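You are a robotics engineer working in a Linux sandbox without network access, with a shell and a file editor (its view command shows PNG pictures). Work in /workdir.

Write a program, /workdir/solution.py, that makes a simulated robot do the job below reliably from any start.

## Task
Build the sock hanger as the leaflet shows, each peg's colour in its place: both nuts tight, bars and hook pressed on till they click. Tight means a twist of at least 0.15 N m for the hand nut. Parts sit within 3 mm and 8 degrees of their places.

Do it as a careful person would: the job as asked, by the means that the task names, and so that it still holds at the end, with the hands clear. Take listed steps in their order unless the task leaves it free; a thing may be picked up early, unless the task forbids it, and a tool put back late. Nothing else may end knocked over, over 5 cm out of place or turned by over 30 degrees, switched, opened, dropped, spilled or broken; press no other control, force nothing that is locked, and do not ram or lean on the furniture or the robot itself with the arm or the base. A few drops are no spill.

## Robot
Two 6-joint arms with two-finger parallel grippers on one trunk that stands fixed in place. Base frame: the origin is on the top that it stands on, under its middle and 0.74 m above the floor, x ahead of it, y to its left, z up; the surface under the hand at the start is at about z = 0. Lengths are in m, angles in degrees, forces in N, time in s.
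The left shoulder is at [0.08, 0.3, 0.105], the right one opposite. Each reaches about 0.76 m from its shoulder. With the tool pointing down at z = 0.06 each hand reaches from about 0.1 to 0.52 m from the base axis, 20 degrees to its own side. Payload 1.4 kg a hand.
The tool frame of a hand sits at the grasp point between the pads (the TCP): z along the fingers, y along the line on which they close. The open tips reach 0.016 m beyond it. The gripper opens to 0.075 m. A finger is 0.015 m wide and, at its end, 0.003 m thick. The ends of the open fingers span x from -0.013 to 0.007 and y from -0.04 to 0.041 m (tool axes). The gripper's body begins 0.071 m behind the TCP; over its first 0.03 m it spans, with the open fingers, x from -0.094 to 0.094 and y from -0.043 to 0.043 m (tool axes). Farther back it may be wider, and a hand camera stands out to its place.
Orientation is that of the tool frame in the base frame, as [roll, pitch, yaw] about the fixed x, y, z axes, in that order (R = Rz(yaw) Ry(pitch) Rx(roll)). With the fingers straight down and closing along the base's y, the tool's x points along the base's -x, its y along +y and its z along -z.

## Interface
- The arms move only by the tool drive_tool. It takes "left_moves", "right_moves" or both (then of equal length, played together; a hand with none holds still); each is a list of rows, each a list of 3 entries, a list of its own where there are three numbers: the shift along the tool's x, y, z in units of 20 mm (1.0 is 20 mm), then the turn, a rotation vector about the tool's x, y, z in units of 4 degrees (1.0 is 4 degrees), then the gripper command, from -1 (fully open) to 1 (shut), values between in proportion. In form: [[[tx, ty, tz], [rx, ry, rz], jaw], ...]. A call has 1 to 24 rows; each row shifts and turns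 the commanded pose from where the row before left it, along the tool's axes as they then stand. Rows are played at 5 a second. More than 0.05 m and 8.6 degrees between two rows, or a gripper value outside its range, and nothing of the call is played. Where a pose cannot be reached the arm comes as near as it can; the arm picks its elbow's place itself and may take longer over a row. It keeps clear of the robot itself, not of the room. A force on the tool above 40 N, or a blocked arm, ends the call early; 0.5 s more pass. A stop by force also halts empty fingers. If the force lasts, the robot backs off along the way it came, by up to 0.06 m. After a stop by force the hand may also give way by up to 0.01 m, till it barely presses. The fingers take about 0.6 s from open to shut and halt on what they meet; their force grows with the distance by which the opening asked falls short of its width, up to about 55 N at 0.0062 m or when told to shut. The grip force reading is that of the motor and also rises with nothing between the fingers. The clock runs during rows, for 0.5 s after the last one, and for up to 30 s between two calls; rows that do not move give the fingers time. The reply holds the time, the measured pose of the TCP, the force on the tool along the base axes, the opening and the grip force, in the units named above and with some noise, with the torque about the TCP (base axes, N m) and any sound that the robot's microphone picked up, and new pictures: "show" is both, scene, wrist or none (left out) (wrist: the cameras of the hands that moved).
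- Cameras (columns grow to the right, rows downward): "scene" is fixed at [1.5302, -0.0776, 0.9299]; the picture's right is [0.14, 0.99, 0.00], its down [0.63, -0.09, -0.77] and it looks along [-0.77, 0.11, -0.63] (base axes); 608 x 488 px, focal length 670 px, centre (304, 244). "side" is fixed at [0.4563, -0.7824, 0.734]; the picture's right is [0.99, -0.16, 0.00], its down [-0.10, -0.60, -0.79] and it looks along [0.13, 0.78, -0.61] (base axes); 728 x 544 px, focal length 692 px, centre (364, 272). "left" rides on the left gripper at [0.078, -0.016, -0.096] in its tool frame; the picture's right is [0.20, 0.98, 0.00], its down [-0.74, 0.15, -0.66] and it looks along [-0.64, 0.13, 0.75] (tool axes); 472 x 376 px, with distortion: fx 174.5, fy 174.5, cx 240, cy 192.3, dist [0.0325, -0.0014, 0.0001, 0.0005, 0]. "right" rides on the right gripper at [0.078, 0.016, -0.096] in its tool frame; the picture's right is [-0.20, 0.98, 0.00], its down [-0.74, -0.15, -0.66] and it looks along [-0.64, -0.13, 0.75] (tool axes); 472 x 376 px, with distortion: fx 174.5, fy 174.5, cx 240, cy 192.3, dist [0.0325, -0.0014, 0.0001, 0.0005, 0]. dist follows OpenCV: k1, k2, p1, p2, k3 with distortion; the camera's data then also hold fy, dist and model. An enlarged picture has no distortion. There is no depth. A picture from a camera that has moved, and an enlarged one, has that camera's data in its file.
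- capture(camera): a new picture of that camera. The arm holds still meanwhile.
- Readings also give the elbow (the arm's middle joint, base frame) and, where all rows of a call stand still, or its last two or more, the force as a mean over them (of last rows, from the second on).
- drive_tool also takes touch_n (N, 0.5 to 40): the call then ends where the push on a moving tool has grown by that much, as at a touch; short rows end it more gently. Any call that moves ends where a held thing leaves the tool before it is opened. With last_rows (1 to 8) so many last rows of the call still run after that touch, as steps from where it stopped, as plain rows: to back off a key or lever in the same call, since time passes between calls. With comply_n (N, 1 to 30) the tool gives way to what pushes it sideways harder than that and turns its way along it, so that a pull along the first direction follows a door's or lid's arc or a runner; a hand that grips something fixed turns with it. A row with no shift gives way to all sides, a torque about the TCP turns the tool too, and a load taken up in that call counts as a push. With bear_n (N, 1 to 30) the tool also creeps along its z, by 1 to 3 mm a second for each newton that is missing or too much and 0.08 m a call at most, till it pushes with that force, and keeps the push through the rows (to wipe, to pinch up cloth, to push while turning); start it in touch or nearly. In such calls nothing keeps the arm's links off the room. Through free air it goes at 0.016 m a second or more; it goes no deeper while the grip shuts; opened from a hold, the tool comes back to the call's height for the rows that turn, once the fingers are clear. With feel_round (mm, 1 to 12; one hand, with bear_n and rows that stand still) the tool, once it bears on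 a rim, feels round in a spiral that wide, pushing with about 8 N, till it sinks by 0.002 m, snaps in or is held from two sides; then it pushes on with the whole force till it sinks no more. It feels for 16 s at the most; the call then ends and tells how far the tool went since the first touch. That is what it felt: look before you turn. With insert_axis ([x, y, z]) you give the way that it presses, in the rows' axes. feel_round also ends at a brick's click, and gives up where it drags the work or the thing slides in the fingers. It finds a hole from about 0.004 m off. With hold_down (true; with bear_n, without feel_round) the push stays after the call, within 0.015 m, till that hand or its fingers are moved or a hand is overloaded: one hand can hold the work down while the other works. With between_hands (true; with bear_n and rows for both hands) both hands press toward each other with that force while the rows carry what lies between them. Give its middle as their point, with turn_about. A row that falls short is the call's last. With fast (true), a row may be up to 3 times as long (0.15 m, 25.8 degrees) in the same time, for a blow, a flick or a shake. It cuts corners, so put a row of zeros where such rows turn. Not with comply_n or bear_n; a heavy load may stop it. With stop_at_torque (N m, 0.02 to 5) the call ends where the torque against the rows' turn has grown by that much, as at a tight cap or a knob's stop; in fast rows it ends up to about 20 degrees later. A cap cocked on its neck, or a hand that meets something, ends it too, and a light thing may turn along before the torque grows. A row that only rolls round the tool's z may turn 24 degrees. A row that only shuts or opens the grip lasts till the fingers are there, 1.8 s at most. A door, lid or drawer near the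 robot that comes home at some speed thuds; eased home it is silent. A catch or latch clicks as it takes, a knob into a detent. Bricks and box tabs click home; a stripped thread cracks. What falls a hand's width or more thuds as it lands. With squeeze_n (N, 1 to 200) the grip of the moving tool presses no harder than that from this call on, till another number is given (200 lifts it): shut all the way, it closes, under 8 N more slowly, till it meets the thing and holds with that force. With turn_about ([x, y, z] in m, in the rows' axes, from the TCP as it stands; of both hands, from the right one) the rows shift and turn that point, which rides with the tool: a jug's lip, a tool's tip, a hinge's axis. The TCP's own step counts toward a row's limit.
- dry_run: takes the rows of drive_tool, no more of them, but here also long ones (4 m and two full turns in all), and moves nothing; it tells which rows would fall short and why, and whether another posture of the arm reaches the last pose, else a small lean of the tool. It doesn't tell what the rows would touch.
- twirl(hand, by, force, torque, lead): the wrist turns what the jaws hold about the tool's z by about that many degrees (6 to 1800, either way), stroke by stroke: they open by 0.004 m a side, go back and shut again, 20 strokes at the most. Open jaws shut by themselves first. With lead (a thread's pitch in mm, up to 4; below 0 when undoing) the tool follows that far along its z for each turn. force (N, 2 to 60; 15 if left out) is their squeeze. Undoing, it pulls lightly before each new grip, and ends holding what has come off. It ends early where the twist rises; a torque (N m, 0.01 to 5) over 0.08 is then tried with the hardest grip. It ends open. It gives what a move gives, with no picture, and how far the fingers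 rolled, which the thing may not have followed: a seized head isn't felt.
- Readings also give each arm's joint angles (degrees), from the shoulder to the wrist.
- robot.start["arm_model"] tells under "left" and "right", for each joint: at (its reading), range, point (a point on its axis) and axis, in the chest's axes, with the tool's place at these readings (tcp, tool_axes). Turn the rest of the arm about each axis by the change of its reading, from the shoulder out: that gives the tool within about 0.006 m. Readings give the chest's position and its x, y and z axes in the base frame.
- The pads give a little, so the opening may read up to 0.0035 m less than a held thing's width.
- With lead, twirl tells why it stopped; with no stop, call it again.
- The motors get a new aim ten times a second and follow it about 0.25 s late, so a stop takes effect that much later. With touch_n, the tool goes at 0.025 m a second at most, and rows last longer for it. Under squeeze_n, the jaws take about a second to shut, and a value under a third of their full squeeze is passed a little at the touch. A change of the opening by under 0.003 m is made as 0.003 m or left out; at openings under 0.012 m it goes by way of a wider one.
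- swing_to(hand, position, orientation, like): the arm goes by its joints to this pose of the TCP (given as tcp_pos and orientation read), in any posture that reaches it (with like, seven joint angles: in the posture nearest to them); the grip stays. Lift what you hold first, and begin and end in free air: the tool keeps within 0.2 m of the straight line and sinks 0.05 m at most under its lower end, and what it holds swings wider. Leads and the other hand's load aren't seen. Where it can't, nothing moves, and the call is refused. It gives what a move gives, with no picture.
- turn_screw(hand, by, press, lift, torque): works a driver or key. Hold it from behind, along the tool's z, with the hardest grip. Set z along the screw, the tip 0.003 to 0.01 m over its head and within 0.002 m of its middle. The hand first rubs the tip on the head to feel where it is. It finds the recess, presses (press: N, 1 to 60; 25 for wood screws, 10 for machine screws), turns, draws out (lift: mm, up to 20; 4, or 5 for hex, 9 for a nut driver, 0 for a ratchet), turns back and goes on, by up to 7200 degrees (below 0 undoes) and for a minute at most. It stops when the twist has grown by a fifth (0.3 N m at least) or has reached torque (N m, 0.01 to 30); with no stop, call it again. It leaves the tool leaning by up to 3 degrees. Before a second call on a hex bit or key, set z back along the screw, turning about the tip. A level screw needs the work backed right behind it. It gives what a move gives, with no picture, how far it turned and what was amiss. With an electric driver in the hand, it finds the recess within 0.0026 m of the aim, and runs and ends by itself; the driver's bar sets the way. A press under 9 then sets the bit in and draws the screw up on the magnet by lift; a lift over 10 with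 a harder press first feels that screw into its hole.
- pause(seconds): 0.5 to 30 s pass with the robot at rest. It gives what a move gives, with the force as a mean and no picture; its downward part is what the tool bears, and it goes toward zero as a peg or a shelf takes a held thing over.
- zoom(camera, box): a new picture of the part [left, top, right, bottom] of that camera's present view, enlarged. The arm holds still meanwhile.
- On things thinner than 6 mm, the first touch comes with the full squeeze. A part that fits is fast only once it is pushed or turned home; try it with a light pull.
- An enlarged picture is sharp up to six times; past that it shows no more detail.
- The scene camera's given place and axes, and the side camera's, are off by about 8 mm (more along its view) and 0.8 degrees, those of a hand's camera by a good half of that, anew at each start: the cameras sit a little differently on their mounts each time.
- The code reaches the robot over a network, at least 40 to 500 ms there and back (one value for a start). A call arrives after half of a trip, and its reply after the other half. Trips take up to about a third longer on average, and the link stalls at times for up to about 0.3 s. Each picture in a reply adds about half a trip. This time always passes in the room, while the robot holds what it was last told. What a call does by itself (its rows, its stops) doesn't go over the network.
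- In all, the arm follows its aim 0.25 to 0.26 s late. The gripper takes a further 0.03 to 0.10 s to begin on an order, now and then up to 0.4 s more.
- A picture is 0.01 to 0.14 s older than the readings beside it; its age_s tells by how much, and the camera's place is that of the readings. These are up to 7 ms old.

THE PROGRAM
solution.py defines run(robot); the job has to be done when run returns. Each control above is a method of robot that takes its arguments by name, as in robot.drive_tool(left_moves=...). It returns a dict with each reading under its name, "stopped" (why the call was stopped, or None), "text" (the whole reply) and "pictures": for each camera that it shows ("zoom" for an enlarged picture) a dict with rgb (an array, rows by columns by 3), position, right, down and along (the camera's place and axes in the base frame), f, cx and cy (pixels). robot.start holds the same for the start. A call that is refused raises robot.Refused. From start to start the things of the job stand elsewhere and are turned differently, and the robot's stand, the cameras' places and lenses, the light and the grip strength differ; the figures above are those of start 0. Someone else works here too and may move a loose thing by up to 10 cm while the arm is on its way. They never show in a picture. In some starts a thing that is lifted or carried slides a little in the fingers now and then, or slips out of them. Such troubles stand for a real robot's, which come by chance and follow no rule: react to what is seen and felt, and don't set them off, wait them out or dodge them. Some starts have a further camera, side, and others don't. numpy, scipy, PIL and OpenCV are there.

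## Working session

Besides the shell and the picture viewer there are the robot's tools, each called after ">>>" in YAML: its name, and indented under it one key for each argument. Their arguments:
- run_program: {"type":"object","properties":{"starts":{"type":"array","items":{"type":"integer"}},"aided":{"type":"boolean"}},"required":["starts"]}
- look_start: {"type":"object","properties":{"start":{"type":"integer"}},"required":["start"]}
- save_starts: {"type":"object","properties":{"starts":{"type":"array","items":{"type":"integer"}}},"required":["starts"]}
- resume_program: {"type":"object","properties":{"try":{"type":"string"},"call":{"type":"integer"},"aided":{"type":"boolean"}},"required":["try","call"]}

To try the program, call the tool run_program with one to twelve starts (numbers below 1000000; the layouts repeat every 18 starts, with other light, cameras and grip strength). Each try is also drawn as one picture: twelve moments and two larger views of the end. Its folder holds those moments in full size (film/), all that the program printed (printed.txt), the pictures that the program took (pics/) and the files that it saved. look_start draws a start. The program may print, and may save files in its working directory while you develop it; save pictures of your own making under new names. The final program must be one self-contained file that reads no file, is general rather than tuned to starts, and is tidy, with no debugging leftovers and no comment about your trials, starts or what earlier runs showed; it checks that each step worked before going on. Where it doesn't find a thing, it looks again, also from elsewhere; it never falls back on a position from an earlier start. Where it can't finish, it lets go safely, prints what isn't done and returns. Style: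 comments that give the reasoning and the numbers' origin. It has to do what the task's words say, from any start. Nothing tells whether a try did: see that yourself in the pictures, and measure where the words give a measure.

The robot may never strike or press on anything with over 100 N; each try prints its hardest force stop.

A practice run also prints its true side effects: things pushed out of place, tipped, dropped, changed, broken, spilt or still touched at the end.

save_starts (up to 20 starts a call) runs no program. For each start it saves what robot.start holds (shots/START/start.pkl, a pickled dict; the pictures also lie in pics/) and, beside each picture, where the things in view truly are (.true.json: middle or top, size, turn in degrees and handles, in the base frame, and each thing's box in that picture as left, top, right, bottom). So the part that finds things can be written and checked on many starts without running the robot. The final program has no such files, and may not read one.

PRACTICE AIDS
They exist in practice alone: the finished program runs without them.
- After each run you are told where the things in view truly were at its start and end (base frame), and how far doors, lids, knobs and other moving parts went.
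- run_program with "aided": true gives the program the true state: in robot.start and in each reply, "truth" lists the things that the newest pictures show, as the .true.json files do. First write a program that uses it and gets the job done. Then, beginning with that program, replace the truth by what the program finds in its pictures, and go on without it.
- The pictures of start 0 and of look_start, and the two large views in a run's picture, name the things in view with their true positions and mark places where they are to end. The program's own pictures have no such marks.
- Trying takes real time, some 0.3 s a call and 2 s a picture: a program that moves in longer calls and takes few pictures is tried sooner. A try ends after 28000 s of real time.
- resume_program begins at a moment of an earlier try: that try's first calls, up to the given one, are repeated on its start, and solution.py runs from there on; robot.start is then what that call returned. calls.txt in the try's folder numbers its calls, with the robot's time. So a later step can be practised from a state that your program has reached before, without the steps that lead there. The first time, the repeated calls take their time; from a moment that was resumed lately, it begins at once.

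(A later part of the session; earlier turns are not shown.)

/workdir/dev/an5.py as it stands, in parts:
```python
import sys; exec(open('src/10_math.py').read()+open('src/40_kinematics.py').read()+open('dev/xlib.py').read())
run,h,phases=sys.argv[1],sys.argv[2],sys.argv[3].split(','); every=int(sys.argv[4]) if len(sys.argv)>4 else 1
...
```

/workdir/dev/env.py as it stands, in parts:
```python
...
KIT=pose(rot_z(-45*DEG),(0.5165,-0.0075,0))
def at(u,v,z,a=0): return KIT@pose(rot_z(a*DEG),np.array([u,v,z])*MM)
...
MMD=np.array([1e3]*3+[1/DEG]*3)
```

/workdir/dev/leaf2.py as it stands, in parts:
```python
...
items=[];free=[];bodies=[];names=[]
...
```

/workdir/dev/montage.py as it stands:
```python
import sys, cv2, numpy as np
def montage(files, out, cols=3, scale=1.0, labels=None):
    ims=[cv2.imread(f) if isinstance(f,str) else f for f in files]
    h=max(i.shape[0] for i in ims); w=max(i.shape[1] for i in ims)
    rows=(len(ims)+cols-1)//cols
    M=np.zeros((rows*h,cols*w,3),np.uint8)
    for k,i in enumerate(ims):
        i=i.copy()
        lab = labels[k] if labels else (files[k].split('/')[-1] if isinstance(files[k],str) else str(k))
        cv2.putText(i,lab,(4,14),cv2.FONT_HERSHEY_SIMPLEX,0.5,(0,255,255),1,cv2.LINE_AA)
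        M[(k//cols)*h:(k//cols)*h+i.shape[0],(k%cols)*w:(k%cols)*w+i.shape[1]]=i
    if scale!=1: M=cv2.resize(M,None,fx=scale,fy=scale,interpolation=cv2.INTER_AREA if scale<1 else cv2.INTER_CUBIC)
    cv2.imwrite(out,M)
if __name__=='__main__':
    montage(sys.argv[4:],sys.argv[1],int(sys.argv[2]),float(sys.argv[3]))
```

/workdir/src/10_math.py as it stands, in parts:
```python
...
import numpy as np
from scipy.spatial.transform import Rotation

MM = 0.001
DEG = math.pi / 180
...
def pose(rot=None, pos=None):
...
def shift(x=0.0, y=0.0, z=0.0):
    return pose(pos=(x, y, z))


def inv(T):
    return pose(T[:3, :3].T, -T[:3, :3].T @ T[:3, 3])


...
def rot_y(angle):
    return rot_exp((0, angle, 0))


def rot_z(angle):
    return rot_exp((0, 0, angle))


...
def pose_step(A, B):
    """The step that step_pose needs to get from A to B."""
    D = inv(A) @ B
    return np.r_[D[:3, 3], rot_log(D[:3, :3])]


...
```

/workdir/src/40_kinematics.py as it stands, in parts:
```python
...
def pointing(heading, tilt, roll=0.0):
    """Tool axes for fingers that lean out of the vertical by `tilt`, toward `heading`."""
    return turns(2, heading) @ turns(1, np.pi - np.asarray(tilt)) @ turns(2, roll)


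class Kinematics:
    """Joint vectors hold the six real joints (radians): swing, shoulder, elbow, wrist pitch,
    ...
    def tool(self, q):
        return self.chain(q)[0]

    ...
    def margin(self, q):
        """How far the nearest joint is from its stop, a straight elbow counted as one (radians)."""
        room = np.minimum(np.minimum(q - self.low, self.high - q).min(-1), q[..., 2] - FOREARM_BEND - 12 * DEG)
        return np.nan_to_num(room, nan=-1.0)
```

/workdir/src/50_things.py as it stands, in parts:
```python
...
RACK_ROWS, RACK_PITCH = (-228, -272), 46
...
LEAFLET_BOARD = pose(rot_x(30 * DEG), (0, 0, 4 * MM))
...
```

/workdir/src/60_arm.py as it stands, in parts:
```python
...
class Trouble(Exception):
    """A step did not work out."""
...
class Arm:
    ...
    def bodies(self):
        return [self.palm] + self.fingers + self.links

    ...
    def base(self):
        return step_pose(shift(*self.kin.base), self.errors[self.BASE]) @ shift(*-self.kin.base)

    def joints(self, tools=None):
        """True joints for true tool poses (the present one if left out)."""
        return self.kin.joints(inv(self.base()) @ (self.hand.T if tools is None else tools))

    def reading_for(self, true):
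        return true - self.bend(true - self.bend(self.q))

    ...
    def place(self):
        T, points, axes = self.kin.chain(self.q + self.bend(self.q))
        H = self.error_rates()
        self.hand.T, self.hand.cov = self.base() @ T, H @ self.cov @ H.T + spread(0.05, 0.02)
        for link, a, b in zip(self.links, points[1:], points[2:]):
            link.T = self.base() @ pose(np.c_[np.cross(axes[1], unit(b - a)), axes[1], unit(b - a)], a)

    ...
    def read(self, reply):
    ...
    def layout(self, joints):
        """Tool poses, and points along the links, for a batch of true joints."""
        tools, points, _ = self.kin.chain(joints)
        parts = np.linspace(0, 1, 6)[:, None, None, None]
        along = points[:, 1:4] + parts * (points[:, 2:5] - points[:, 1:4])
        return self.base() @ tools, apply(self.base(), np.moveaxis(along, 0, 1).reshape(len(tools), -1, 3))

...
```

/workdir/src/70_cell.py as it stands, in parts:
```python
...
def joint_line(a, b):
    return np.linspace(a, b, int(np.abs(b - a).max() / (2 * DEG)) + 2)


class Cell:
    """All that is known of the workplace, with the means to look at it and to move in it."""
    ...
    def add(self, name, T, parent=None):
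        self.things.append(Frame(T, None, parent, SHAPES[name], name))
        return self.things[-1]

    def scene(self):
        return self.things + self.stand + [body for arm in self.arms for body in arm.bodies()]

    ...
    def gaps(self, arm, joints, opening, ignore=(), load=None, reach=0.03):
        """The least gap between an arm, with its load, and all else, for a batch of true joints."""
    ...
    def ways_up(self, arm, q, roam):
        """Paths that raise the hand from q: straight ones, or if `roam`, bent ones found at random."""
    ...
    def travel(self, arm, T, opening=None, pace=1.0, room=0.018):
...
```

```bash
cd /workdir; cat src/70_cell.py dev/hooks.py dev/e8.py dev/mock.py dev/env.py dev/build.sh
```

```text
# ---------------------------------------------------------------- the workplace

def cube(middle, half):
    return np.asarray(middle) + np.array(list(np.ndindex(2, 2, 2))) * 2 * np.asarray(half) - half


def joint_line(a, b):
    return np.linspace(a, b, int(np.abs(b - a).max() / (2 * DEG)) + 2)


class Cell:
    """All that is known of the workplace, with the means to look at it and to move in it."""

    HOME = {'left': np.array([-6, -12, 88, 66, 0, 0]) * DEG, 'right': np.array([-30, -12, 88, 66, 0, 0]) * DEG}

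    def __init__(self, robot):
        self.robot, pictures = robot, robot.start['pictures']
        self.arms = [Arm(robot, side) for side in ('left', 'right')]
        self.fixed = [Camera(name, pictures[name], Frame(camera_pose(pictures[name]), spread((8, 8, 14), 0.8)))
                      for name in ('scene', 'side') if name in pictures]
        self.stand = [Frame(np.eye(4), shape=TRUNK_SHAPE, name='trunk')] + [arm.foot for arm in self.arms]
        self.things, self.random = [], np.random.default_rng(0)

    def add(self, name, T, parent=None):
        self.things.append(Frame(T, None, parent, SHAPES[name], name))
        return self.things[-1]

    def scene(self):
        return self.things + self.stand + [body for arm in self.arms for body in arm.bodies()]

    # --- looking

    def snap(self, camera, points=None):
        """An enlarged picture of the region that holds these points (the whole view if left out)."""
        box = [0, 0, *map(int, camera.size)] if points is None else camera.box_round(points)
        picture = self.robot.zoom(camera=camera.name, box=box)['pictures']['zoom']
        for arm in self.arms:
            if arm.camera is camera:
                q = arm.kin.joints(camera_pose(picture) @ inv(arm.told_mount))
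                arm.set_joints(q if np.all(np.abs(q - arm.q) < 2 * DEG) else arm.q)
        return View(picture, camera.frame)

    def fit(self, views, free, bodies, search=True):
        """Fits the `free` frames to the views, and with them the cameras and hands concerned."""
        eyes = [view.eye for view in views]
        arms = [arm for arm in self.arms if any(arm.hand in frame.chain() for frame in eyes + bodies)]
        fixed = [camera.frame for camera in self.fixed if camera.frame in eyes]
        before = [arm.hand.T for arm in arms]
        fit = Fit(views, bodies, self.scene(), [arm.hand for arm in arms] + fixed + free).solve(search)
        fit.keep = lambda: self.keep(fit, arms, before, fixed)
        return fit

    def keep(self, fit, arms, before, fixed):
        # Small faults in the shapes don't average out, so no fit is trusted beyond these floors.
        for arm, T in zip(arms, before):
            cov = fit.cov_of(arm.hand) + spread(0.25, 0.1)
            arm.learn_place(T, np.linalg.inv(np.linalg.inv(cov) + 0.02 * np.linalg.inv(arm.hand.cov)))
        for frame in fixed:
            frame.cov = fit.cov_of(frame) + spread((0.3, 0.3, 1), 0.02)

    def find_mount(self, arm):
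        """The fingers, open and nearly shut, show where the camera truly sits on the hand."""
        for opening in (FULL_OPENING, 0.02):
            arm.set_jaws(opening)
            tips = np.concatenate([apply(finger.world(), cube((-0.02, 0, -0.012), (0.032, 0.014, 0.034))) for finger in arm.fingers])
            fit = Fit([self.snap(arm.camera, tips)], arm.fingers, self.scene(), [arm.camera.frame]).solve()
            if fit.support()[0] < 0.4:
                fit.undo()
                return False
            arm.camera.frame.cov = fit.cov + spread(0.4, 0.1)
        return True

    # --- moving

    def gaps(self, arm, joints, opening, ignore=(), load=None, reach=0.03):
        """The least gap between an arm, with its load, and all else, for a batch of true joints."""
        tools, links = arm.layout(joints)
        skin = arm.skin(opening)
        if load is not None:
            skin = np.r_[skin, apply(load.T, SKINS[load.name])]
        points = np.einsum('nij,pj->npi', tools[:, :3, :3], skin) + tools[:, None, :3, 3]
        least = np.minimum(points[..., 2].min(1), reach)
        low, high = points.min(1), points.max(1)
        for body in self.scene():
            if body in ignore or body is arm.load or body in arm.bodies():
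                continue
            T = body.world()
            corners = apply(T, cube(body.shape.middle, (body.shape.high - body.shape.low) / 2))
            near = np.nonzero(np.all((high > corners.min(0) - reach) & (low < corners.max(0) + reach), 1))[0]
            if len(near):
                gap = body.shape.gap(apply(inv(T), points[near].reshape(-1, 3)), reach)
                least[near] = np.minimum(least[near], gap.reshape(len(near), -1).min(1))
            if body is not arm.foot and corners[:, 2].max() > 0.135:
                gap = body.shape.gap(apply(inv(T), links.reshape(-1, 3)), reach + LINK_RADIUS)
                least = np.minimum(least, gap.reshape(len(tools), -1).min(1) - LINK_RADIUS)
        if load is not None and load.shape.radius > 0.15:
            local = np.einsum('nji,npj->npi', (tools @ load.T)[:, :3, :3], links - (tools @ load.T)[:, None, :3, 3])
            gap = load.shape.gap(local.reshape(-1, 3), reach + LINK_RADIUS)
            least = np.minimum(least, gap.reshape(len(tools), -1).min(1) - LINK_RADIUS)
        return least

    def ways_up(self, arm, q, roam):
        """Paths that raise the hand from q: straight ones, or if `roam`, bent ones found at random."""
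        T, legs = arm.base() @ arm.kin.tool(q), [q[None]]
        for height in (0.02, 0.04, 0.07, 0.1, 0.15, 0.22):
            for tip in (0,) if roam else np.arange(0, 31, 6) * DEG:  # the joints' stops may call for a flatter hand
                leg = arm.line(T, shift(z=height) @ T @ pose(rot_y(-tip)))
                if arm.kin.margin(leg).min() > min(arm.kin.margin(q), 3 * DEG) - 1e-6:
                    legs.append(leg)
                    break
        if not roam:
            return legs
        ends = legs[-1][-1] + self.random.uniform(-25, 25, (8000, 6)) * DEG
        tools, body = arm.layout(ends)[0], arm.load or arm.fingers[0]
        lowest = (tools[:, 2, :3] @ apply(body.T, body.shape.corners).T).min(1) + tools[:, 2, 3]
        level = (tools[:, :3, :3] @ T[2, :3])[:, 2] > math.cos(22 * DEG)
        ends = ends[(lowest > 0.135) & level & (arm.kin.margin(ends) > 5 * DEG)]
        ends = ends[np.argsort(np.linalg.norm(ends - legs[-1][-1], axis=1))[:40]]
        return legs + [np.r_[legs[-1], joint_line(legs[-1][-1], end)[1:]] for end in ends]

    def route(self, arm, goal, opening, room):
        """A path of true joints that keeps `room` from things, or near its ends what these have."""
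        start = arm.joints()
        ends = self.gaps(arm, np.array([start, goal]), opening, load=arm.load)
        tips = arm.kin.tool(np.array([start, goal]))[:, :3, 3]

        def free(path):
            away = np.linalg.norm(arm.kin.tool(path)[:, None, :3, 3] - tips, axis=2)
            need = np.minimum(room, (ends - 3 * MM + 0.12 * away).min(1))
            return all(np.all(self.gaps(arm, path[k::3], opening, load=arm.load, reach=room) >= need[k::3])
                       for k in range(min(3, len(path))))

        for roam in (False, True):
            ups, downs = ([leg for leg in self.ways_up(arm, q, roam) if free(leg)][:12] for q in (start, goal))
            paths = [(up, joint_line(up[-1], down[-1]), down) for up in ups for down in downs]
            for up, across, down in sorted(paths, key=lambda legs: sum(map(len, legs))):
                if free(across):
                    return np.r_[up, across[1:], down[::-1][1:]]
        raise Trouble(f'no free way for the {arm.side} arm')

    def travel(self, arm, T, opening=None, pace=1.0, room=0.018):
        goal = arm.joints(T) if np.ndim(T) == 2 else T
        if arm.kin.margin(goal) < -3 * DEG:
            raise Trouble(f'out of the {arm.side} arm\'s reach')
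        path = self.route(arm, goal, max(arm.width, opening or 0), room)
        if opening is not None:
            arm.jaw = 1 - 2 * opening / FULL_OPENING
        reply = arm.follow(path, pace)
        if reply['stopped']:
            raise Trouble(f'the {arm.side} arm was stopped: {reply["stopped"]}')

    def rest(self, arm):
        if np.abs(arm.joints() - self.HOME[arm.side]).max() > 3 * DEG:
            self.travel(arm, self.HOME[arm.side])


# ================= DEV HOOKS =================
import pickle,time,traceback
np.set_printoptions(precision=2,suppress=True,linewidth=190)
LOG=[]; FITS=[]; MMD=np.array([1e3]*3+[1/DEG]*3)
KIT=pose(rot_z(-45*DEG),(0.5165,-0.0075,0))
def at(u,v,z,a=0): return KIT@pose(rot_z(a*DEG),np.array([u,v,z])*MM)
def kp(u,v,z,heading,tilt,roll=0): return KIT@pose(pointing(heading*DEG,tilt*DEG,roll*DEG),np.array([u,v,z])*MM)
class Spy:
    me=None
    def __init__(s,robot): s.r=robot; s.start=robot.start; s.Refused=robot.Refused; s.n=0; s.t=robot.start.get('time',0); s.note={}; Spy.me=s; s.cell=None
    def __getattr__(s,name):
        if name.startswith('__'): raise AttributeError(name)
        f=getattr(s.r,name)
        def g(**kw):
            r=f(**kw); s.n+=1; s.t=r.get('time',s.t)
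            rec={k:v for k,v in r.items() if k!='pictures'}
            rec['pictures']={c:{k:v for k,v in p.items() if k!='rgb'} for c,p in (r.get('pictures') or {}).items()}
            for p in (r.get('pictures') or {}).values(): p['call']=s.n
            LOG.append((s.n,name,kw,rec,dict(s.note,wall=time.time())))
            if r.get('stopped'): say('STOPPED',name,r['stopped'])
            extra=[k for k in r if k not in KNOWN and name!='zoom']
            if extra: say('EXTRA',{k:r[k] for k in extra})
            return r
        return g
    def save(s):
        pickle.dump(({k:v for k,v in s.start.items() if k!='pictures'},LOG,FITS),open('log.pkl','wb'))
KNOWN={'stopped','text','time','pictures','chest position','chest axes','truth'}|{h+'_'+k for h in('left','right') for k in('tcp_pos','orientation','wrist_force','wrist_torque','grip_width','grasp_force','joint angles','elbow')}
LINES=[]
def say(*a):
    LINES.append(f'[{Spy.me.n} {Spy.me.t:.0f}s] '+' '.join(str(x) for x in a))
_vinit=View.__init__
def _vi(self,picture,eye):
    _vinit(self,picture,eye); self.call=picture.get('call',0); self.pic={k:v for k,v in picture.items() if k!='rgb'}
View.__init__=_vi
_solve=Fit.solve
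def _fs(self,search=True):
    t=time.process_time(); _solve(self,search)
    FITS.append(dict(n=Spy.me.n,views=[(v.call,v.pic,v.eye.world()) for v in self.views],bodies=[(b.name,b.world(),b in self.bodies,b in self.free) for b in self.scene],
        sup={(v.call,self.scene.index(b)):(float(h.mean()) if len(h) else 0,len(h)) for (v,b),h in self.matched.items()},free=[(f.name,f.world(),np.sqrt(np.diag(self.cov_of(f)))) for f in self.free],strayed=self.strayed(),
        arms={a.side:(a.q.copy(),a.hand.T.copy(),a.camera.frame.T.copy(),a.width) for a in Spy.me.cell.arms} if Spy.me.cell else {},cpu=time.process_time()-t,note=dict(Spy.me.note)))
    st=self.strayed().reshape(-1,6)*MMD
    say('fit',len(FITS)-1,'%.2f/%d'%self.support(),' '.join(f'{f.name or "cam"}:{np.linalg.norm(x[:3]):.1f},{np.linalg.norm(x[3:]):.1f}'+('(%.2f/%d)'%self.support(f) if f.shape is not None else '') for f,x in zip(self.free,st)),'cpu%.1f'%FITS[-1]['cpu'])
    return self
Fit.solve=_fs
def guarded(fn,tail=25):
    def run(robot):
        rb=Spy(robot)
        try: fn(rb)
        except Exception: say(traceback.format_exc()[-900:])
        finally:
            rb.save(); open('trace.txt','w').write('\n'.join(LINES)+'\n'); print('\n'.join(LINES[-tail:]))
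    return run
ROW=[['blue','yellow','yellow','blue','blue'],['yellow','red','blue','yellow','red']]
def known_survey(rb):
    c=Cell(rb); rb.cell=c
    c.tray=c.add('tray',KIT.copy()); c.spine=c.add('spine',at(0,0,88))
    for i in range(4): c.add('bar',at(222.7+41*i,0,20))
    for r in (0,1):
        for i in range(5): c.add(ROW[r][i],at(RACK_ROWS[r],46*(i-2),76))
    c.add('nut',at(30,100,8)); c.add('nut',at(-30,100,8)); c.add('post',at(-335.3,55,8,90)); c.add('hook',at(-335.2,-85,8))
    V=[View(rb.start['pictures'][k.name],k.frame) for k in c.fixed]; refs=list(c.things)
    c.leaflet=L=c.add('leaflet',at(-74,-173,0)); L.cov=spread((12,8,.01),(.01,.01,5))
    for v in V: c.fit([v],[],refs).keep()
    best=None
    for a in (-8,-4,0,4,8):
        for u in (-60,-75,-90):
            L.T=at(u,-175,0,a); L.cov=spread((6,6,.01),(.01,.01,2)); f=Fit(V,[L],c.scene(),[L]); _solve(f); s=f.support()[0]
            if best is None or s>best[0]: best=(s,L.T)
    L.T=best[1]; say('leaflet',round(best[0],2),pose_step(KIT,L.T)*MMD)
    return c
def leaf_grip(c,L,T):
    for t,x in ((60,-10),(62,-15),(65,-15),(65,-30),(68,-30)):
        G=LEAFLET_BOARD@pose(pointing(0,t*DEG),np.array([x,-1.5,301-12])*MM)
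        if L.kin.margin(L.joints(shift(z=.04)@T@G))>8*DEG: break
    say('leaf grip',t,x); return G
def main(rb):
    c=known_survey(rb); L,R=c.arms; lf=c.leaflet
    L.slide(shift(z=.04)@L.hand.T); R.slide(shift(0,-.01,.03)@R.hand.T); c.rest(R); say('mount R',c.find_mount(R))
    c.travel(L,np.array([60,-20,95,72,0,0])*DEG); say('mount L',c.find_mount(L)); c.snap(L.camera)
    refs=[b for b in c.things if b is not lf]
    rng=np.random.default_rng(1)
    for k,T in enumerate((kp(-300,30,190,30,25),kp(-135,82,190,0,35),kp(-30,60,150,10,45),kp(-150,-60,190,10,40))):
        rb.note['phase']='look'; c.travel(L,T,.03); c.fit([c.snap(L.camera)],[],refs).keep()
        if k in (1,2):
            rb.note['phase']='nudge'; P=L.hand.T; E=[]
            for d in (3,3,1,1,.5,.5,0,0):
                P=shift(*(np.r_[rng.normal(size=2)*d/1.4,-2-d]*MM))@P
                for i in range(2): L.nudge(P); E.append(np.linalg.norm(pose_step(L.hand.T,P)[:3])*1e3)
            say('nudge',np.round(E,1),'band',L.lag[:,1]/DEG)
            c.fit([c.snap(L.camera)],[],refs).keep()
    rb.note['phase']='leaf'
    G=leaf_grip(c,L,lf.T); up=lf.T[:3,:3]@LEAFLET_BOARD[:3,2]; n=lf.T[:3,:3]@LEAFLET_BOARD[:3,1]
    hover=shift(*(up*.05-.0*n))@lf.T@G@pose(rot_y(-12*DEG))@shift(z=-.02)
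    c.travel(L,hover,.045); lf.cov=spread((4,4,.01),(.01,.01,1))
    c.fit([c.snap(L.camera),c.snap(c.fixed[0],apply(lf.T,lf.shape.corners))],[lf],c.things).keep()
    T0=lf.T.copy()
    L.slide(shift(*(-.006*n))@T0@G); L.settle(T0@G,1.5*MM,2); say('force',L.force); f0=L.force
    c.snap(c.fixed[0],cube(L.hand.T[:3,3],.13))
    L.set_jaws(0); say('width',L.width,L.force)
    lf.T=inv(L.hand.T)@lf.T; lf.parent=L.hand; L.load=lf
    L.slide(shift(z=.035)@L.hand.T,.3); say('lifted',L.force,L.torque,pose_step(T0,lf.world())*MMD,(L.aim-L.q)/DEG)
    lf.cov=spread(3,3); f=Fit([c.snap(k,apply(lf.world(),lf.shape.corners)) for k in c.fixed],[lf],c.scene(),[lf]).solve(); say('seen',pose_step(T0,lf.world())*MMD)
    park=pose(rot_z(12*DEG),(.16,.545,0))@shift(y=.09)
    c.travel(L,shift(z=.05)@park@inv(lf.T),pace=.6,room=.025); say('carried',L.force,(L.aim-L.q)/DEG)
    for k in c.fixed: c.snap(k)
    L.slide(shift(z=-.005)@park@inv(lf.T),.3); say('down',L.force,pose_step(park,lf.world())*MMD)
    c.snap(L.camera)
    L.set_jaws(.045); lf.T=park; lf.parent=None; L.load=None
    up=lf.T[:3,:3]@LEAFLET_BOARD[:3,2]; n=lf.T[:3,:3]@LEAFLET_BOARD[:3,1]
    L.slide(shift(*(up*.07-.006*n))@L.hand.T); c.snap(L.camera); c.rest(L)
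    for k in c.fixed: c.snap(k)
run=guarded(main,60)
"""Kinematic stand-in for the robot: catches Python errors and joint limits before a real run."""
import pickle,sys,os,numpy as np,time
src=open('solution.py').read(); G={}; exec(compile(src,'solution.py','exec'),G); globals().update({k:v for k,v in G.items() if not k.startswith('__')})
class Mock:
    class Refused(Exception): pass
    def __init__(s,n=1):
        s.start=pickle.load(open(f'shots/{n}/start.pkl','rb')); s.t=0; s.n=0; s.pics=0; s.w={'left':.075,'right':.075}
        s.T={h:pose(Rotation.from_euler('xyz',s.start[h+'_orientation'],degrees=True).as_matrix(),s.start[h+'_tcp_pos']) for h in ('left','right')}
        s.K={h:Kinematics(s.start['arm_model'][h],s.start['chest position']) for h in s.T}
        s.mount={h:inv(s.T[h])@camera_pose(s.start['pictures'][h]) for h in s.T}
        s.q={h:s.K[h].joints(s.T[h]) for h in s.T}
    def track(s,h):
        c=s.K[h].joints(s.T[h]); assert np.all(np.isfinite(c)); s.q[h]=np.clip(s.q[h],c-Arm.BAND,c+Arm.BAND)
    def reply(s,show=()):
        r={k:v for k,v in s.start.items() if k not in('pictures','arm_model')}; r['time']=s.t; s.n+=1; r['pictures']={}; R={}
        for h in s.T:
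            R[h]=T=s.K[h].tool(s.q[h]); r[h+'_grip_width']=s.w[h]
            r[h+'_tcp_pos']=T[:3,3].tolist(); r[h+'_orientation']=Rotation.from_matrix(T[:3,:3]).as_euler('xyz',degrees=True).tolist(); r[h+'_joint angles']=s.K[h].to_reading(s.q[h])
        for c in show:
            p=dict(s.start['pictures'][c]); s.pics+=1; p['rgb']=p['rgb']*0+100
            if c in s.T:
                E=R[c]@s.mount[c]; p.update(position=E[:3,3],right=E[:3,0],down=E[:3,1],along=E[:3,2])
            r['pictures'][c]=p
        return r
    def drive_tool(s,left_moves=None,right_moves=None,show=None,**kw):
        for h,rows in (('left',left_moves),('right',right_moves)):
            if rows is None: continue
            assert 1<=len(rows)<=24
            k=3 if kw.get('fast') else 1
            for t,w,j in rows:
                assert np.linalg.norm(t)*.02<=.05*k and np.linalg.norm(w)*4<=8.6*k and -1<=j<=1,(t,w,j)
                s.T[h]=step_pose(s.T[h],np.r_[np.array(t)*.02,np.array(w)*4*DEG]); assert s.K[h].margin(s.K[h].joints(s.T[h]))>-.2; s.track(h); s.w[h]=(1-j)/2*.075
            n=len(rows)
        s.t+=.2*n+.7; return s.reply([h for h,m in (('left',left_moves),('right',right_moves)) if m] if show=='wrist' else ())
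    def swing_to(s,hand,position,orientation,like=None):
        s.T[hand]=pose(Rotation.from_euler('xyz',orientation,degrees=True).as_matrix(),position); s.t+=1; s.track(hand); return s.reply()
    def pause(s,seconds): s.t+=seconds; return s.reply()
    def capture(s,camera): return s.reply([camera])
    def zoom(s,camera,box):
        r=s.reply([camera]); s.t+=.2; return {'stopped':None,'text':'','pictures':{'zoom':r['pictures'][camera]}}
# blank pictures: fits change nothing and claim success
_real=Fit.search
Fit.search=lambda self,scale:(_real(self,scale) if self.views[0].rgb.std()>1 else 0)
_sup=Fit.support
Fit.support=lambda self,body=None,view=None:(_sup(self,body,view) if self.views[0].rgb.std()>1 else (1.,200))
m=Mock(int(sys.argv[1]) if len(sys.argv)>1 else 1); os.chdir('/tmp'); t0=time.time(); run(m); print('mock ok: calls',m.n,'pictures',m.pics,'time',round(m.t),'cpu',round(time.time()-t0,1))
import sys,os,json,glob,pickle,time,itertools
SRC=sorted(glob.glob('/workdir/src/*.py'))
for _f in SRC: exec(compile(open(_f).read(),_f,'exec'))
np.set_printoptions(precision=2,suppress=True,linewidth=190)
sys.path.insert(0,'/workdir/dev')
from montage import montage
KIT=pose(rot_z(-45*DEG),(0.5165,-0.0075,0))
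def at(u,v,z,a=0): return KIT@pose(rot_z(a*DEG),np.array([u,v,z])*MM)
def loadpic(f):
    j=json.load(open(f[:-4]+'.json')); j['rgb']=cv2.imread(f)[:,:,::-1].copy()
    if 'dist' in j:
        K=np.array([[j['f'],0,j['cx']-.5],[0,j['fy'],j['cy']-.5],[0,0,1]]); j['rgb']=cv2.undistort(j['rgb'],K,np.array(j['dist']))
    return j
def overlay(view,bodies,scene,scale=1,spacing=3):
    im=cv2.resize(view.rgb[:,:,::-1].copy(),None,fx=scale,fy=scale,interpolation=cv2.INTER_CUBIC)
    scene=[b for b in scene if view.shows(b)]
    for b in bodies:
        if not view.shows(b): continue
        o=Outline(view,b,scene,spacing/scale)
        for (u,v),pl in zip(o.start,o.plain):
            im[min(int((v+.5)*scale),im.shape[0]-1),min(int((u+.5)*scale),im.shape[1]-1)]=(0,255,0) if pl else (255,0,255)
            if scale<=1: im[min(int((v+.5)*scale)+1,im.shape[0]-1),min(int((u+.5)*scale),im.shape[1]-1)]=(0,255,0) if pl else (255,0,255)
    return im
MMD=np.array([1e3]*3+[1/DEG]*3)
#!/bin/bash
cd /workdir
if [ -n "$1" ]; then cat src/*.py dev/hooks.py "$@" > solution.py; else cat src/*.py > solution.py; fi
```

View /workdir/start0/pics/000_scene.png

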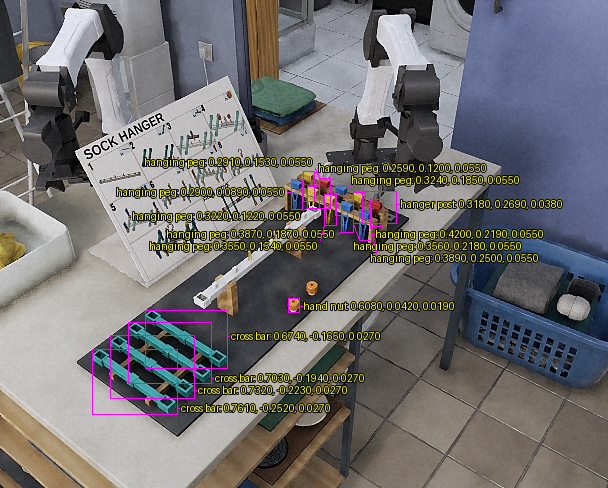

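View /workdir/start0/pics/000_side.png

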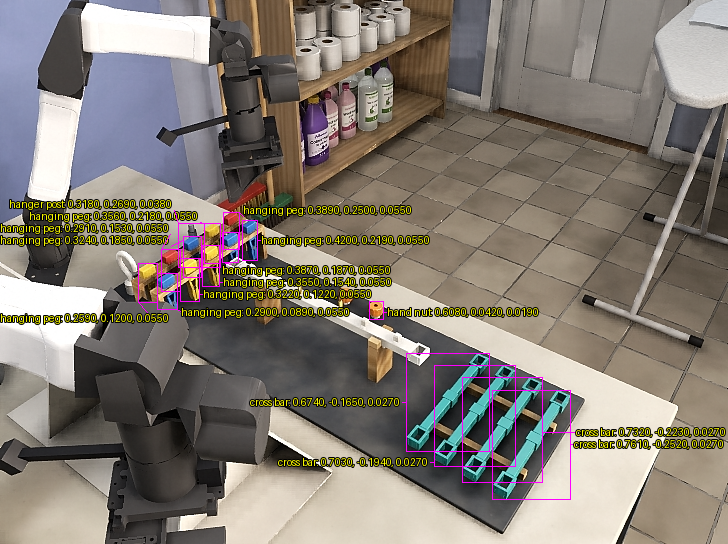

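```bash
cd /workdir; cat dev/leaf2.py; python3 - <<'E'
exec(open('dev/env.py').read())
L=pickle.load(open('dev/leaflets.pkl','rb'))
for k,v in (L.items() if isinstance(L,dict) else enumerate(L)):
    T=v if isinstance(v,np.ndarray) else v[0]
    print(k,(pose_step(KIT,T)*MMD)[[0,1,5]])
s=pickle.load(open('shots/0/start.pkl','rb'))
K=Kinematics(s['arm_model']['left'],s['chest position']); print(K.low/DEG,K.high/DEG,K.base)
E
```

```text
exec(open('dev/env.py').read())
src=open('dev/gba.py').read().replace('from model import *',''); exec(src)
P=dict(w=420,s=297,lean=30,z0=3,t=3,d=190,bt=3,bw=420,front=0,sw=260,sy0=183,sy1=108,sz=180)
def shp(P):
    p=type('p',(),P); B=pose(rot_x(p.lean*DEG),(0,0,p.z0*MM)); board=box(about(0,p.w),(-p.t,0),(0,p.s),'paper',lines='outline')
    return {'leaflet':Shape([Solid(*np.split(apply(B,board.corners),2),'paper',lines='outline'),box(about(0,p.bw),(-p.d,p.front),(0,p.bt),'paper',lines='outline'),
      taper(about(0,p.sw),about(-p.sy0,3),3,about(0,p.sw),about(-p.sy1,3),p.sz,'paper','outline')])}
items=[];free=[];bodies=[];names=[]
for d in sorted(glob.glob('shots/*')):
    st=pickle.load(open(d+'/start.pkl','rb'))
    B=[Frame(KIT,None,None,SHAPES['tray']),Frame(at(0,0,88),shape=SHAPES['spine'])]+[Frame(at(222.7+41*i,0,20),shape=SHAPES['bar']) for i in range(4)]
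    L=freed(at(-74,-173,0,2),spread((12,12,.01),(.01,.01,4)),None,SHAPES['leaflet'],'leaflet'); V=[]
    for cam in ('scene','side'):
        if cam not in st['pictures']: continue
        p=st['pictures'][cam]; E=Frame(camera_pose(p),spread((8,8,14),.8)); v=View(p,E); Fit([v],B,B+[L],[E]).solve(); V.append(v)
    f=Fit(V,[L],B+[L],[L]).solve(); print(d,len(V),np.round(f.support(),2),(pose_step(KIT,L.T)*MMD)[[0,1,5]])
    if f.support()[0]>.55: free.append(L); bodies.append(L); items+=[(v,[L],B+[L]) for v in V]; names+=[d]*len(V)
PI=dict(P)
for w in (8,8,6,6,4,4,3,3,2,2): gba(P,list(P),lambda k:1 if k in('t','bt','z0') else 10,PI,shp,items,free,bodies,w,1.5)
print({k:round(v,1) for k,v in P.items()})
def crop(it):
    v=it[0]; px=v.pixels(apply(it[1][0].world(),it[1][0].shape.corners)); c=(px.min(0)+px.max(0))/2; im=overlay(*it,scale=2,spacing=8)
    x,y=np.clip((c*2-(300,260)).astype(int),0,None); return im[y:y+520,x:x+600]
side=[(n,it) for n,it in zip(names,items) if it[0].size[0]!=608]
montage([crop(it) for n,it in side[:9]],'view/a.png',3,1,[n for n,it in side[:9]])
0 [ -55.93 -171.95   -0.62]
1 [-110.84 -195.9    12.61]
2 [ -79.62 -175.83    7.29]
3 [ -63.82 -165.95   -3.53]
4 [ -78.44 -162.54    0.09]
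5 [ -74.18 -163.8     2.34]
6 [ -63.46 -172.92    0.  ]
7 [ -66.7  -164.49   -1.7 ]
8 [ -72.5  -174.16    1.18]
9 [ -67.18 -163.95   -8.44]
10 [ -73.75 -166.27   -4.83]
11 [ -62.06 -163.26   -9.33]
12 [ -53.21 -175.55    0.71]
13 [ -86.73 -163.47   -2.68]
14 [ -87.74 -177.46    6.73]
15 [ -87.01 -170.81    0.8 ]
16 [ -74.11 -182.05    8.78]
17 [ -63.23 -168.88   -4.73]
[-173.  -88.    2.  -88.  -88. -118.] [148. 118. 175.  88.  88. 118.] [0.06 0.3  0.1 ]
```

```bash
cd /workdir; cat > dev/sim.py <<'E'
"""Offline cell with the known layout, no robot."""
exec(open('/workdir/dev/env.py').read())
LEAF=pickle.load(open('/workdir/dev/leaflets.pkl','rb'))
ROW=[['blue','yellow','yellow','blue','blue'],['yellow','red','blue','yellow','red']]
def kp(u,v,z,heading,tilt,roll=0): return KIT@pose(pointing(heading*DEG,tilt*DEG,roll*DEG),np.array([u,v,z])*MM)
class R0:
    class Refused(Exception): pass
def cell(n):
    r=R0(); r.start=pickle.load(open(f'/workdir/shots/{n}/start.pkl','rb')); c=Cell(r)
    c.tray=c.add('tray',KIT.copy()); c.spine=c.add('spine',at(0,0,88))
    for i in range(4): c.add('bar',at(222.7+41*i,0,20))
    for r in (0,1):
        for i in range(5): c.add(ROW[r][i],at(RACK_ROWS[r],46*(i-2),76))
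    c.add('nut',at(30,100,8)); c.add('nut',at(-30,100,8)); c.add('post',at(-335.3,55,8,90)); c.add('hook',at(-335.2,-85,8))
    v=LEAF[n%18]; c.leaflet=c.add('leaflet',(v if isinstance(v,np.ndarray) else v[0]).copy())
    for a in c.arms: put(a,c.HOME[a.side])
    return c
def put(a,q,w=None):
    q=a.joints(q) if np.ndim(q)==2 else q
    a.q=a.reading_for(q); a.q=a.reading_for(q); a.place()
    if w is not None:
        a.width=w
        for f,s in zip(a.fingers,(-1,1)): f.T=shift(y=s*w/2)
def who(c,a,q,w,load=None):
    out={}
    S=c.scene()
    for b in S:
        g=c.gaps(a,q[None],w,ignore=[x for x in S if x is not b],load=load,reach=.05)[0]
        if g<.03 and b not in a.bodies(): out[b.name+str(S.index(b))]=round(g*1e3,1)
    return out
E
python3 - <<'E'
exec(open('/workdir/dev/sim.py').read())
for n in (1,2,11):
    c=cell(n); L,R=c.arms; lf=c.leaflet
    for t,x in ((60,-10),(62,-15),(65,-15),(65,-30),(68,-30)):
        G=LEAFLET_BOARD@pose(pointing(0,t*DEG),np.array([x,-1.5,301-12])*MM)
        q=L.joints(lf.T@G)
        print(n,t,x,q/DEG,round(L.kin.margin(q)/DEG),round(L.kin.margin(L.joints(shift(z=.04)@lf.T@G))/DEG))
    G=LEAFLET_BOARD@pose(pointing(0,60*DEG),np.array([-10,-1.5,301-12])*MM)
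    up=lf.T[:3,:3]@LEAFLET_BOARD[:3,2]
    hover=shift(*(up*.05))@lf.T@G@pose(rot_y(-12*DEG))@shift(z=-.02)
    q=L.joints(hover); print(' hover',q/DEG,who(c,L,q,.045) if np.isfinite(q).all() else None)
    print([len(l) for l in c.ways_up(L,q,False)])
E
```

```text
1 60 -10 [-87.88    nan    nan    nan -58.79 -18.76] -57 -57
1 62 -15 [-88.66  41.61  35.72  66.69 -59.84 -16.81] 10 -57
1 65 -15 [-89.04  35.06  49.4   54.23 -60.84 -12.31] 24 -57
1 65 -30 [-90.63  33.27  51.86  55.79 -61.87 -14.85] 26 -1
1 68 -30 [-91.01  28.77  61.5   44.86 -62.76  -9.86] 25 19
 hover [-93.13  37.02  39.94  52.07 -64.85  -5.02] {'leaflet20': np.float64(4.5), 'trunk21': np.float64(-22.7), 'link33': np.float64(22.0), 'link34': np.float64(7.8)}
[1, 3, 5, 7, 10, 14]
2 60 -10 [-84.38  35.95  46.08  54.36 -53.27  -6.39] 20 -57
2 62 -15 [-85.03  31.64  54.56  47.47 -53.93  -4.47] 29 6
2 65 -15 [-85.3   27.64  63.2   37.96 -54.26  -0.63] 34 21
2 65 -30 [-86.76  25.29  66.36  38.46 -55.39  -2.24] 33 25
2 68 -30 [-87.01  22.12  73.5   29.42 -55.6    1.85] 32 32
 hover [-89.54  27.13  58.19  34.53 -57.48   5.44] {'leaflet20': np.float64(4.6), 'trunk21': np.float64(-3.3), 'link34': np.float64(27.8)}
[1, 3, 5, 7, 10, 14, 20]
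11 60 -10 [-82.39  14.24  80.67  28.9  -38.9   10.89] 49 42
11 62 -15 [-82.74  11.57  85.41  24.46 -38.79  12.22] 49 48
11 65 -15 [-82.72   9.29  90.43  17.99 -38.08  14.55] 50 50
11 65 -30 [-83.83   6.45  93.57  18.11 -39.06  13.88] 49 49
11 68 -30 [-83.78   4.44  98.15  11.81 -38.24  16.23] 50 50
 hover [-87.38   6.29  87.99  16.29 -40.41  17.58] {'leaflet20': np.float64(5.3), 'trunk21': np.float64(4.1)}
[1, 3, 5, 7, 10, 14, 20]
```

```bash
cd /workdir; python3 - <<'E'
s=open('src/70_cell.py').read()
i=s.index('    def ways_up(self'); j=s.index('    def travel(self')
new='''    def way_up(self, arm, q):
        """Postures that raise the hand straight from q, flatter where the joints' stops call for it."""
        T = arm.base() @ arm.kin.tool(q)
        ups = arm.joints(np.array([[shift(z=height) @ T @ pose(rot_y(-tip)) for tip in np.arange(0, 31, 6) * DEG]
                                   for height in (0.02, 0.04, 0.07, 0.1, 0.15, 0.22)]))
        fine = arm.kin.margin(ups) > min(arm.kin.margin(q), 3 * DEG) - 1e-6
        return ups[np.arange(len(ups)), fine.argmax(1)][fine.any(1)]

    def route(self, arm, goal, opening, room, lean=math.pi):
        """A path of true joints that keeps `room` from things (near its ends, what these have)
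        and leans the hand by no more than `lean`. It is the shortest in a net of postures,
        which is widened at random till there is one."""
        start = arm.joints()
        ends = self.gaps(arm, np.array([start, goal]), opening, load=arm.load)
        tips = arm.kin.tool(np.array([start, goal]))

        def level(joints):
            return (arm.kin.tool(joints)[:, :3, :3] @ tips[0, 2, :3])[:, 2] > math.cos(lean) - 1e-6

        def free(joints):
            away = np.linalg.norm(arm.kin.tool(joints)[:, None, :3, 3] - tips[:, :3, 3], axis=2)
            need = np.minimum(room, (ends - 3 * MM + 0.12 * away).min(1))
            return level(joints) & (self.gaps(arm, joints, opening, load=arm.load, reach=room) >= need)

        nodes, fresh, known = np.array([start, goal]), np.r_[self.way_up(arm, start), self.way_up(arm, goal)], {}
        for count in (60, 150, 300, 600, 0):
            nodes = np.r_[nodes, fresh[free(fresh)]]
            apart = np.linalg.norm((nodes[:, None] - nodes) * (1, 1, 1, 0.6, 0.6, 0.3), axis=2)
            cost = np.where(np.argsort(np.argsort(apart, 1), 1) < 16, apart + 0.03, 0)
            cost = np.maximum(cost, cost.T)
            for (a, b), fine in known.items():
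                cost[a, b] = cost[b, a] = cost[a, b] * fine
            for _ in range(150):
                following = dijkstra(csr_matrix(cost), indices=1, return_predecessors=True)[1]
                if following[0] < 0:
                    break
                path, a = [nodes[:1]], 0
                while a != 1:
                    b = following[a]
                    leg = joint_line(nodes[a], nodes[b])[1:]
                    if (a, b) not in known:
                        known[a, b] = known[b, a] = free(leg[::4]).all() and free(leg).all()
                    if not known[a, b]:
                        cost[a, b] = cost[b, a] = 0
                        break
                    path, a = path + [leg], b
                else:
                    return np.concatenate(path)
            parts = np.clip(self.random.uniform(-0.2, 1.2, (100 * count + 1, 1)), 0, 1)
            fresh = start + parts * (goal - start) + self.random.normal(size=(len(parts), 6)) * 22 * DEG * self.random.random(parts.shape)
            fresh = np.r_[fresh[(arm.kin.margin(fresh) > 3 * DEG) & level(fresh)][:count], [start]]
        raise Trouble(f'no free way for the {arm.side} arm')

'''
s=s[:i]+new+s[j:]
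s=s.replace("def travel(self, arm, T, opening=None, pace=1.0, room=0.018):","def travel(self, arm, T, opening=None, pace=1.0, room=0.018, lean=math.pi):").replace("max(arm.width, opening or 0), room)","max(arm.width, opening or 0), room, lean)")
open('src/70_cell.py','w').write(s)
s=open('src/10_math.py').read()
s=s.replace("from scipy.spatial.transform import Rotation","from scipy.sparse import csr_matrix\nfrom scipy.sparse.csgraph import dijkstra\nfrom scipy.spatial.transform import Rotation")
open('src/10_math.py','w').write(s)
E
cat > dev/t1.py <<'E'
exec(open('/workdir/dev/sim.py').read())
for n in map(int,sys.argv[1:]):
    c=cell(n); L,R=c.arms; lf=c.leaflet; best=[]
    parks=[pose(rot_z(a*DEG),(x,y,0))@shift(y=.09) for a in (10,15,20,25) for x,y in ((.16,.545),(.15,.54))]
    for t in (56,59,62,65):
        for x in (0,-10,-20,-30):
            G=LEAFLET_BOARD@pose(pointing(0,t*DEG),np.array([x,-1.5,301-12])*MM)
            q=L.joints(np.array([lf.T@G,shift(z=.025)@lf.T@G])); m=L.kin.margin(q).min()/DEG
            if m<0: continue
            g=c.gaps(L,q,.04,ignore=[lf]).min()*1e3
            qp=L.joints(np.array([p@G for p in parks])); mp=L.kin.margin(qp)/DEG
            best.append((round(min(m,g,mp.max(),20)-abs(x)*.05-t*.05,1),t,x,round(m),round(g),mp.round()))
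    best.sort(key=lambda b:-b[0]); print(n,*best[:2],sep='\n  ')
    _,t,x,_,_,mp=best[0]; G=LEAFLET_BOARD@pose(pointing(0,t*DEG),np.array([x,-1.5,301-12])*MM); park=parks[np.argmax(np.minimum(mp,15))]
    t0=time.time()
    H=lf.T@LEAFLET_BOARD@shift(0,-.01,.028)@inv(LEAFLET_BOARD)@G
    try:
        p=c.route(L,L.joints(H),.045,.018); print(' hover',len(p),round(time.time()-t0,1),L.kin.margin(L.joints(H))/DEG)
    except Exception as e: print(' hover fail',e)
    put(L,shift(z=.025)@lf.T@G,.003); lf.T=inv(G); lf.parent=L.hand; L.load=lf; t0=time.time()
    try:
        p=c.route(L,L.joints(shift(z=.03)@park@G),.003,.025,18*DEG); T=L.layout(p)[0]@lf.T
        print(' carry',len(p),round(time.time()-t0,1),'lean',max(map(lean_of,T))/DEG,'z',T[:,2,3].max(),who(c,L,p[-1],.003,lf))
    except Exception as e: print(' carry fail',e,time.time()-t0)
E
python3 dev/t1.py 1 2 11 16 0
```

```text
1
  (np.float64(1.0), 65, 0, 4, 6, array([24., 14., 33., 28., 36., 35., 34., 33.]))
  (np.float64(-1.2), 65, -10, 8, 3, array([15.,  4., 29., 21., 36., 33., 33., 32.]))
 hover fail no free way for the left arm
 carry 135 2.5 lean 16.359684857729167 z 0.16177084945231401 {'tray0': np.float64(30.0), 'spine1': np.float64(30.0), 'bar2': np.float64(30.0), 'bar3': np.float64(30.0), 'bar4': np.float64(30.0), 'bar5': np.float64(30.0), 'blue6': np.float64(30.0), 'yellow7': np.float64(30.0), 'yellow8': np.float64(30.0), 'blue9': np.float64(30.0), 'blue10': np.float64(30.0), 'yellow11': np.float64(30.0), 'red12': np.float64(30.0), 'blue13': np.float64(30.0), 'yellow14': np.float64(30.0), 'red15': np.float64(30.0), 'nut16': np.float64(30.0), 'nut17': np.float64(30.0), 'post18': np.float64(30.0), 'hook19': np.float64(30.0), 'leaflet20': np.float64(30.0), 'trunk21': np.float64(30.0), 'foot22': np.float64(16.8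), 'foot23': np.float64(30.0), 'palm30': np.float64(30.0), 'finger31': np.float64(30.0), 'finger32': np.float64(30.0), 'link33': np.float64(30.0), 'link34': np.float64(30.0), 'link35': np.float64(30.0)}
2
  (16.8, 65, 0, 24, 22, array([24., 14., 33., 28., 36., 35., 34., 33.]))
  (np.float64(13.6), 65, -10, 27, 17, array([15.,  4., 29., 21., 36., 33., 33., 32.]))
 hover 74 1.7 14.457744613937205
 carry fail no free way for the left arm 2.058696746826172
11
  (17.2, 56, 0, 36, 30, array([27., 22., 34., 30., 38., 35., 38., 37.]))
  (17.1, 59, 0, 43, 30, array([27., 20., 34., 30., 38., 36., 37., 35.]))
 hover 60 0.3 32.34148724211615
 carry fail no free way for the left arm 2.7378733158111572
16
  (np.float64(13.4), 65, -10, 17, 20, array([15.,  4., 29., 21., 36., 33., 33., 32.]))
  (np.float64(10.0), 65, 0, 13, 25, array([24., 14., 33., 28., 36., 35., 34., 33.]))
 hover fail no free way for the left arm
 carry 124 2.6 lean 16.590715816501852 z 0.24143872148954898 {'tray0': np.float64(30.0), 'spine1': np.float64(30.0), 'bar2': np.float64(30.0), 'bar3': np.float64(30.0), 'bar4': np.float64(30.0), 'bar5': np.float64(30.0), 'blue6': np.float64(30.0), 'yellow7': np.float64(30.0), 'yellow8': np.float64(30.0), 'blue9': np.float64(30.0), 'blue10': np.float64(30.0), 'yellow11': np.float64(30.0), 'red12': np.float64(30.0), 'blue13': np.float64(30.0), 'yellow14': np.float64(30.0), 'red15': np.float64(30.0), 'nut16': np.float64(30.0), 'nut17': np.float64(30.0), 'post18': np.float64(30.0), 'hook19': np.float64(30.0), 'leaflet20': np.float64(30.0), 'trunk21': np.float64(30.0), 'foot22': np.float64(16.8), 'foot23': np.float64(30.0), 'palm30': np.float64(30.0), 'finger31': np.float64(30.0), 'finger32': np.float64(30.0), 'link33': np.float64(30.0), 'link34': np.float64(30.0), 'link35': np.float64(30.0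)}
0
  (16.9, 62, 0, 28, 30, array([25., 18., 35., 29., 37., 36., 35., 34.]))
  (16.8, 65, 0, 37, 30, array([24., 14., 33., 28., 36., 35., 34., 33.]))
 hover 64 0.5 22.166865107595182
 carry fail no free way for the left arm 2.619786500930786
```

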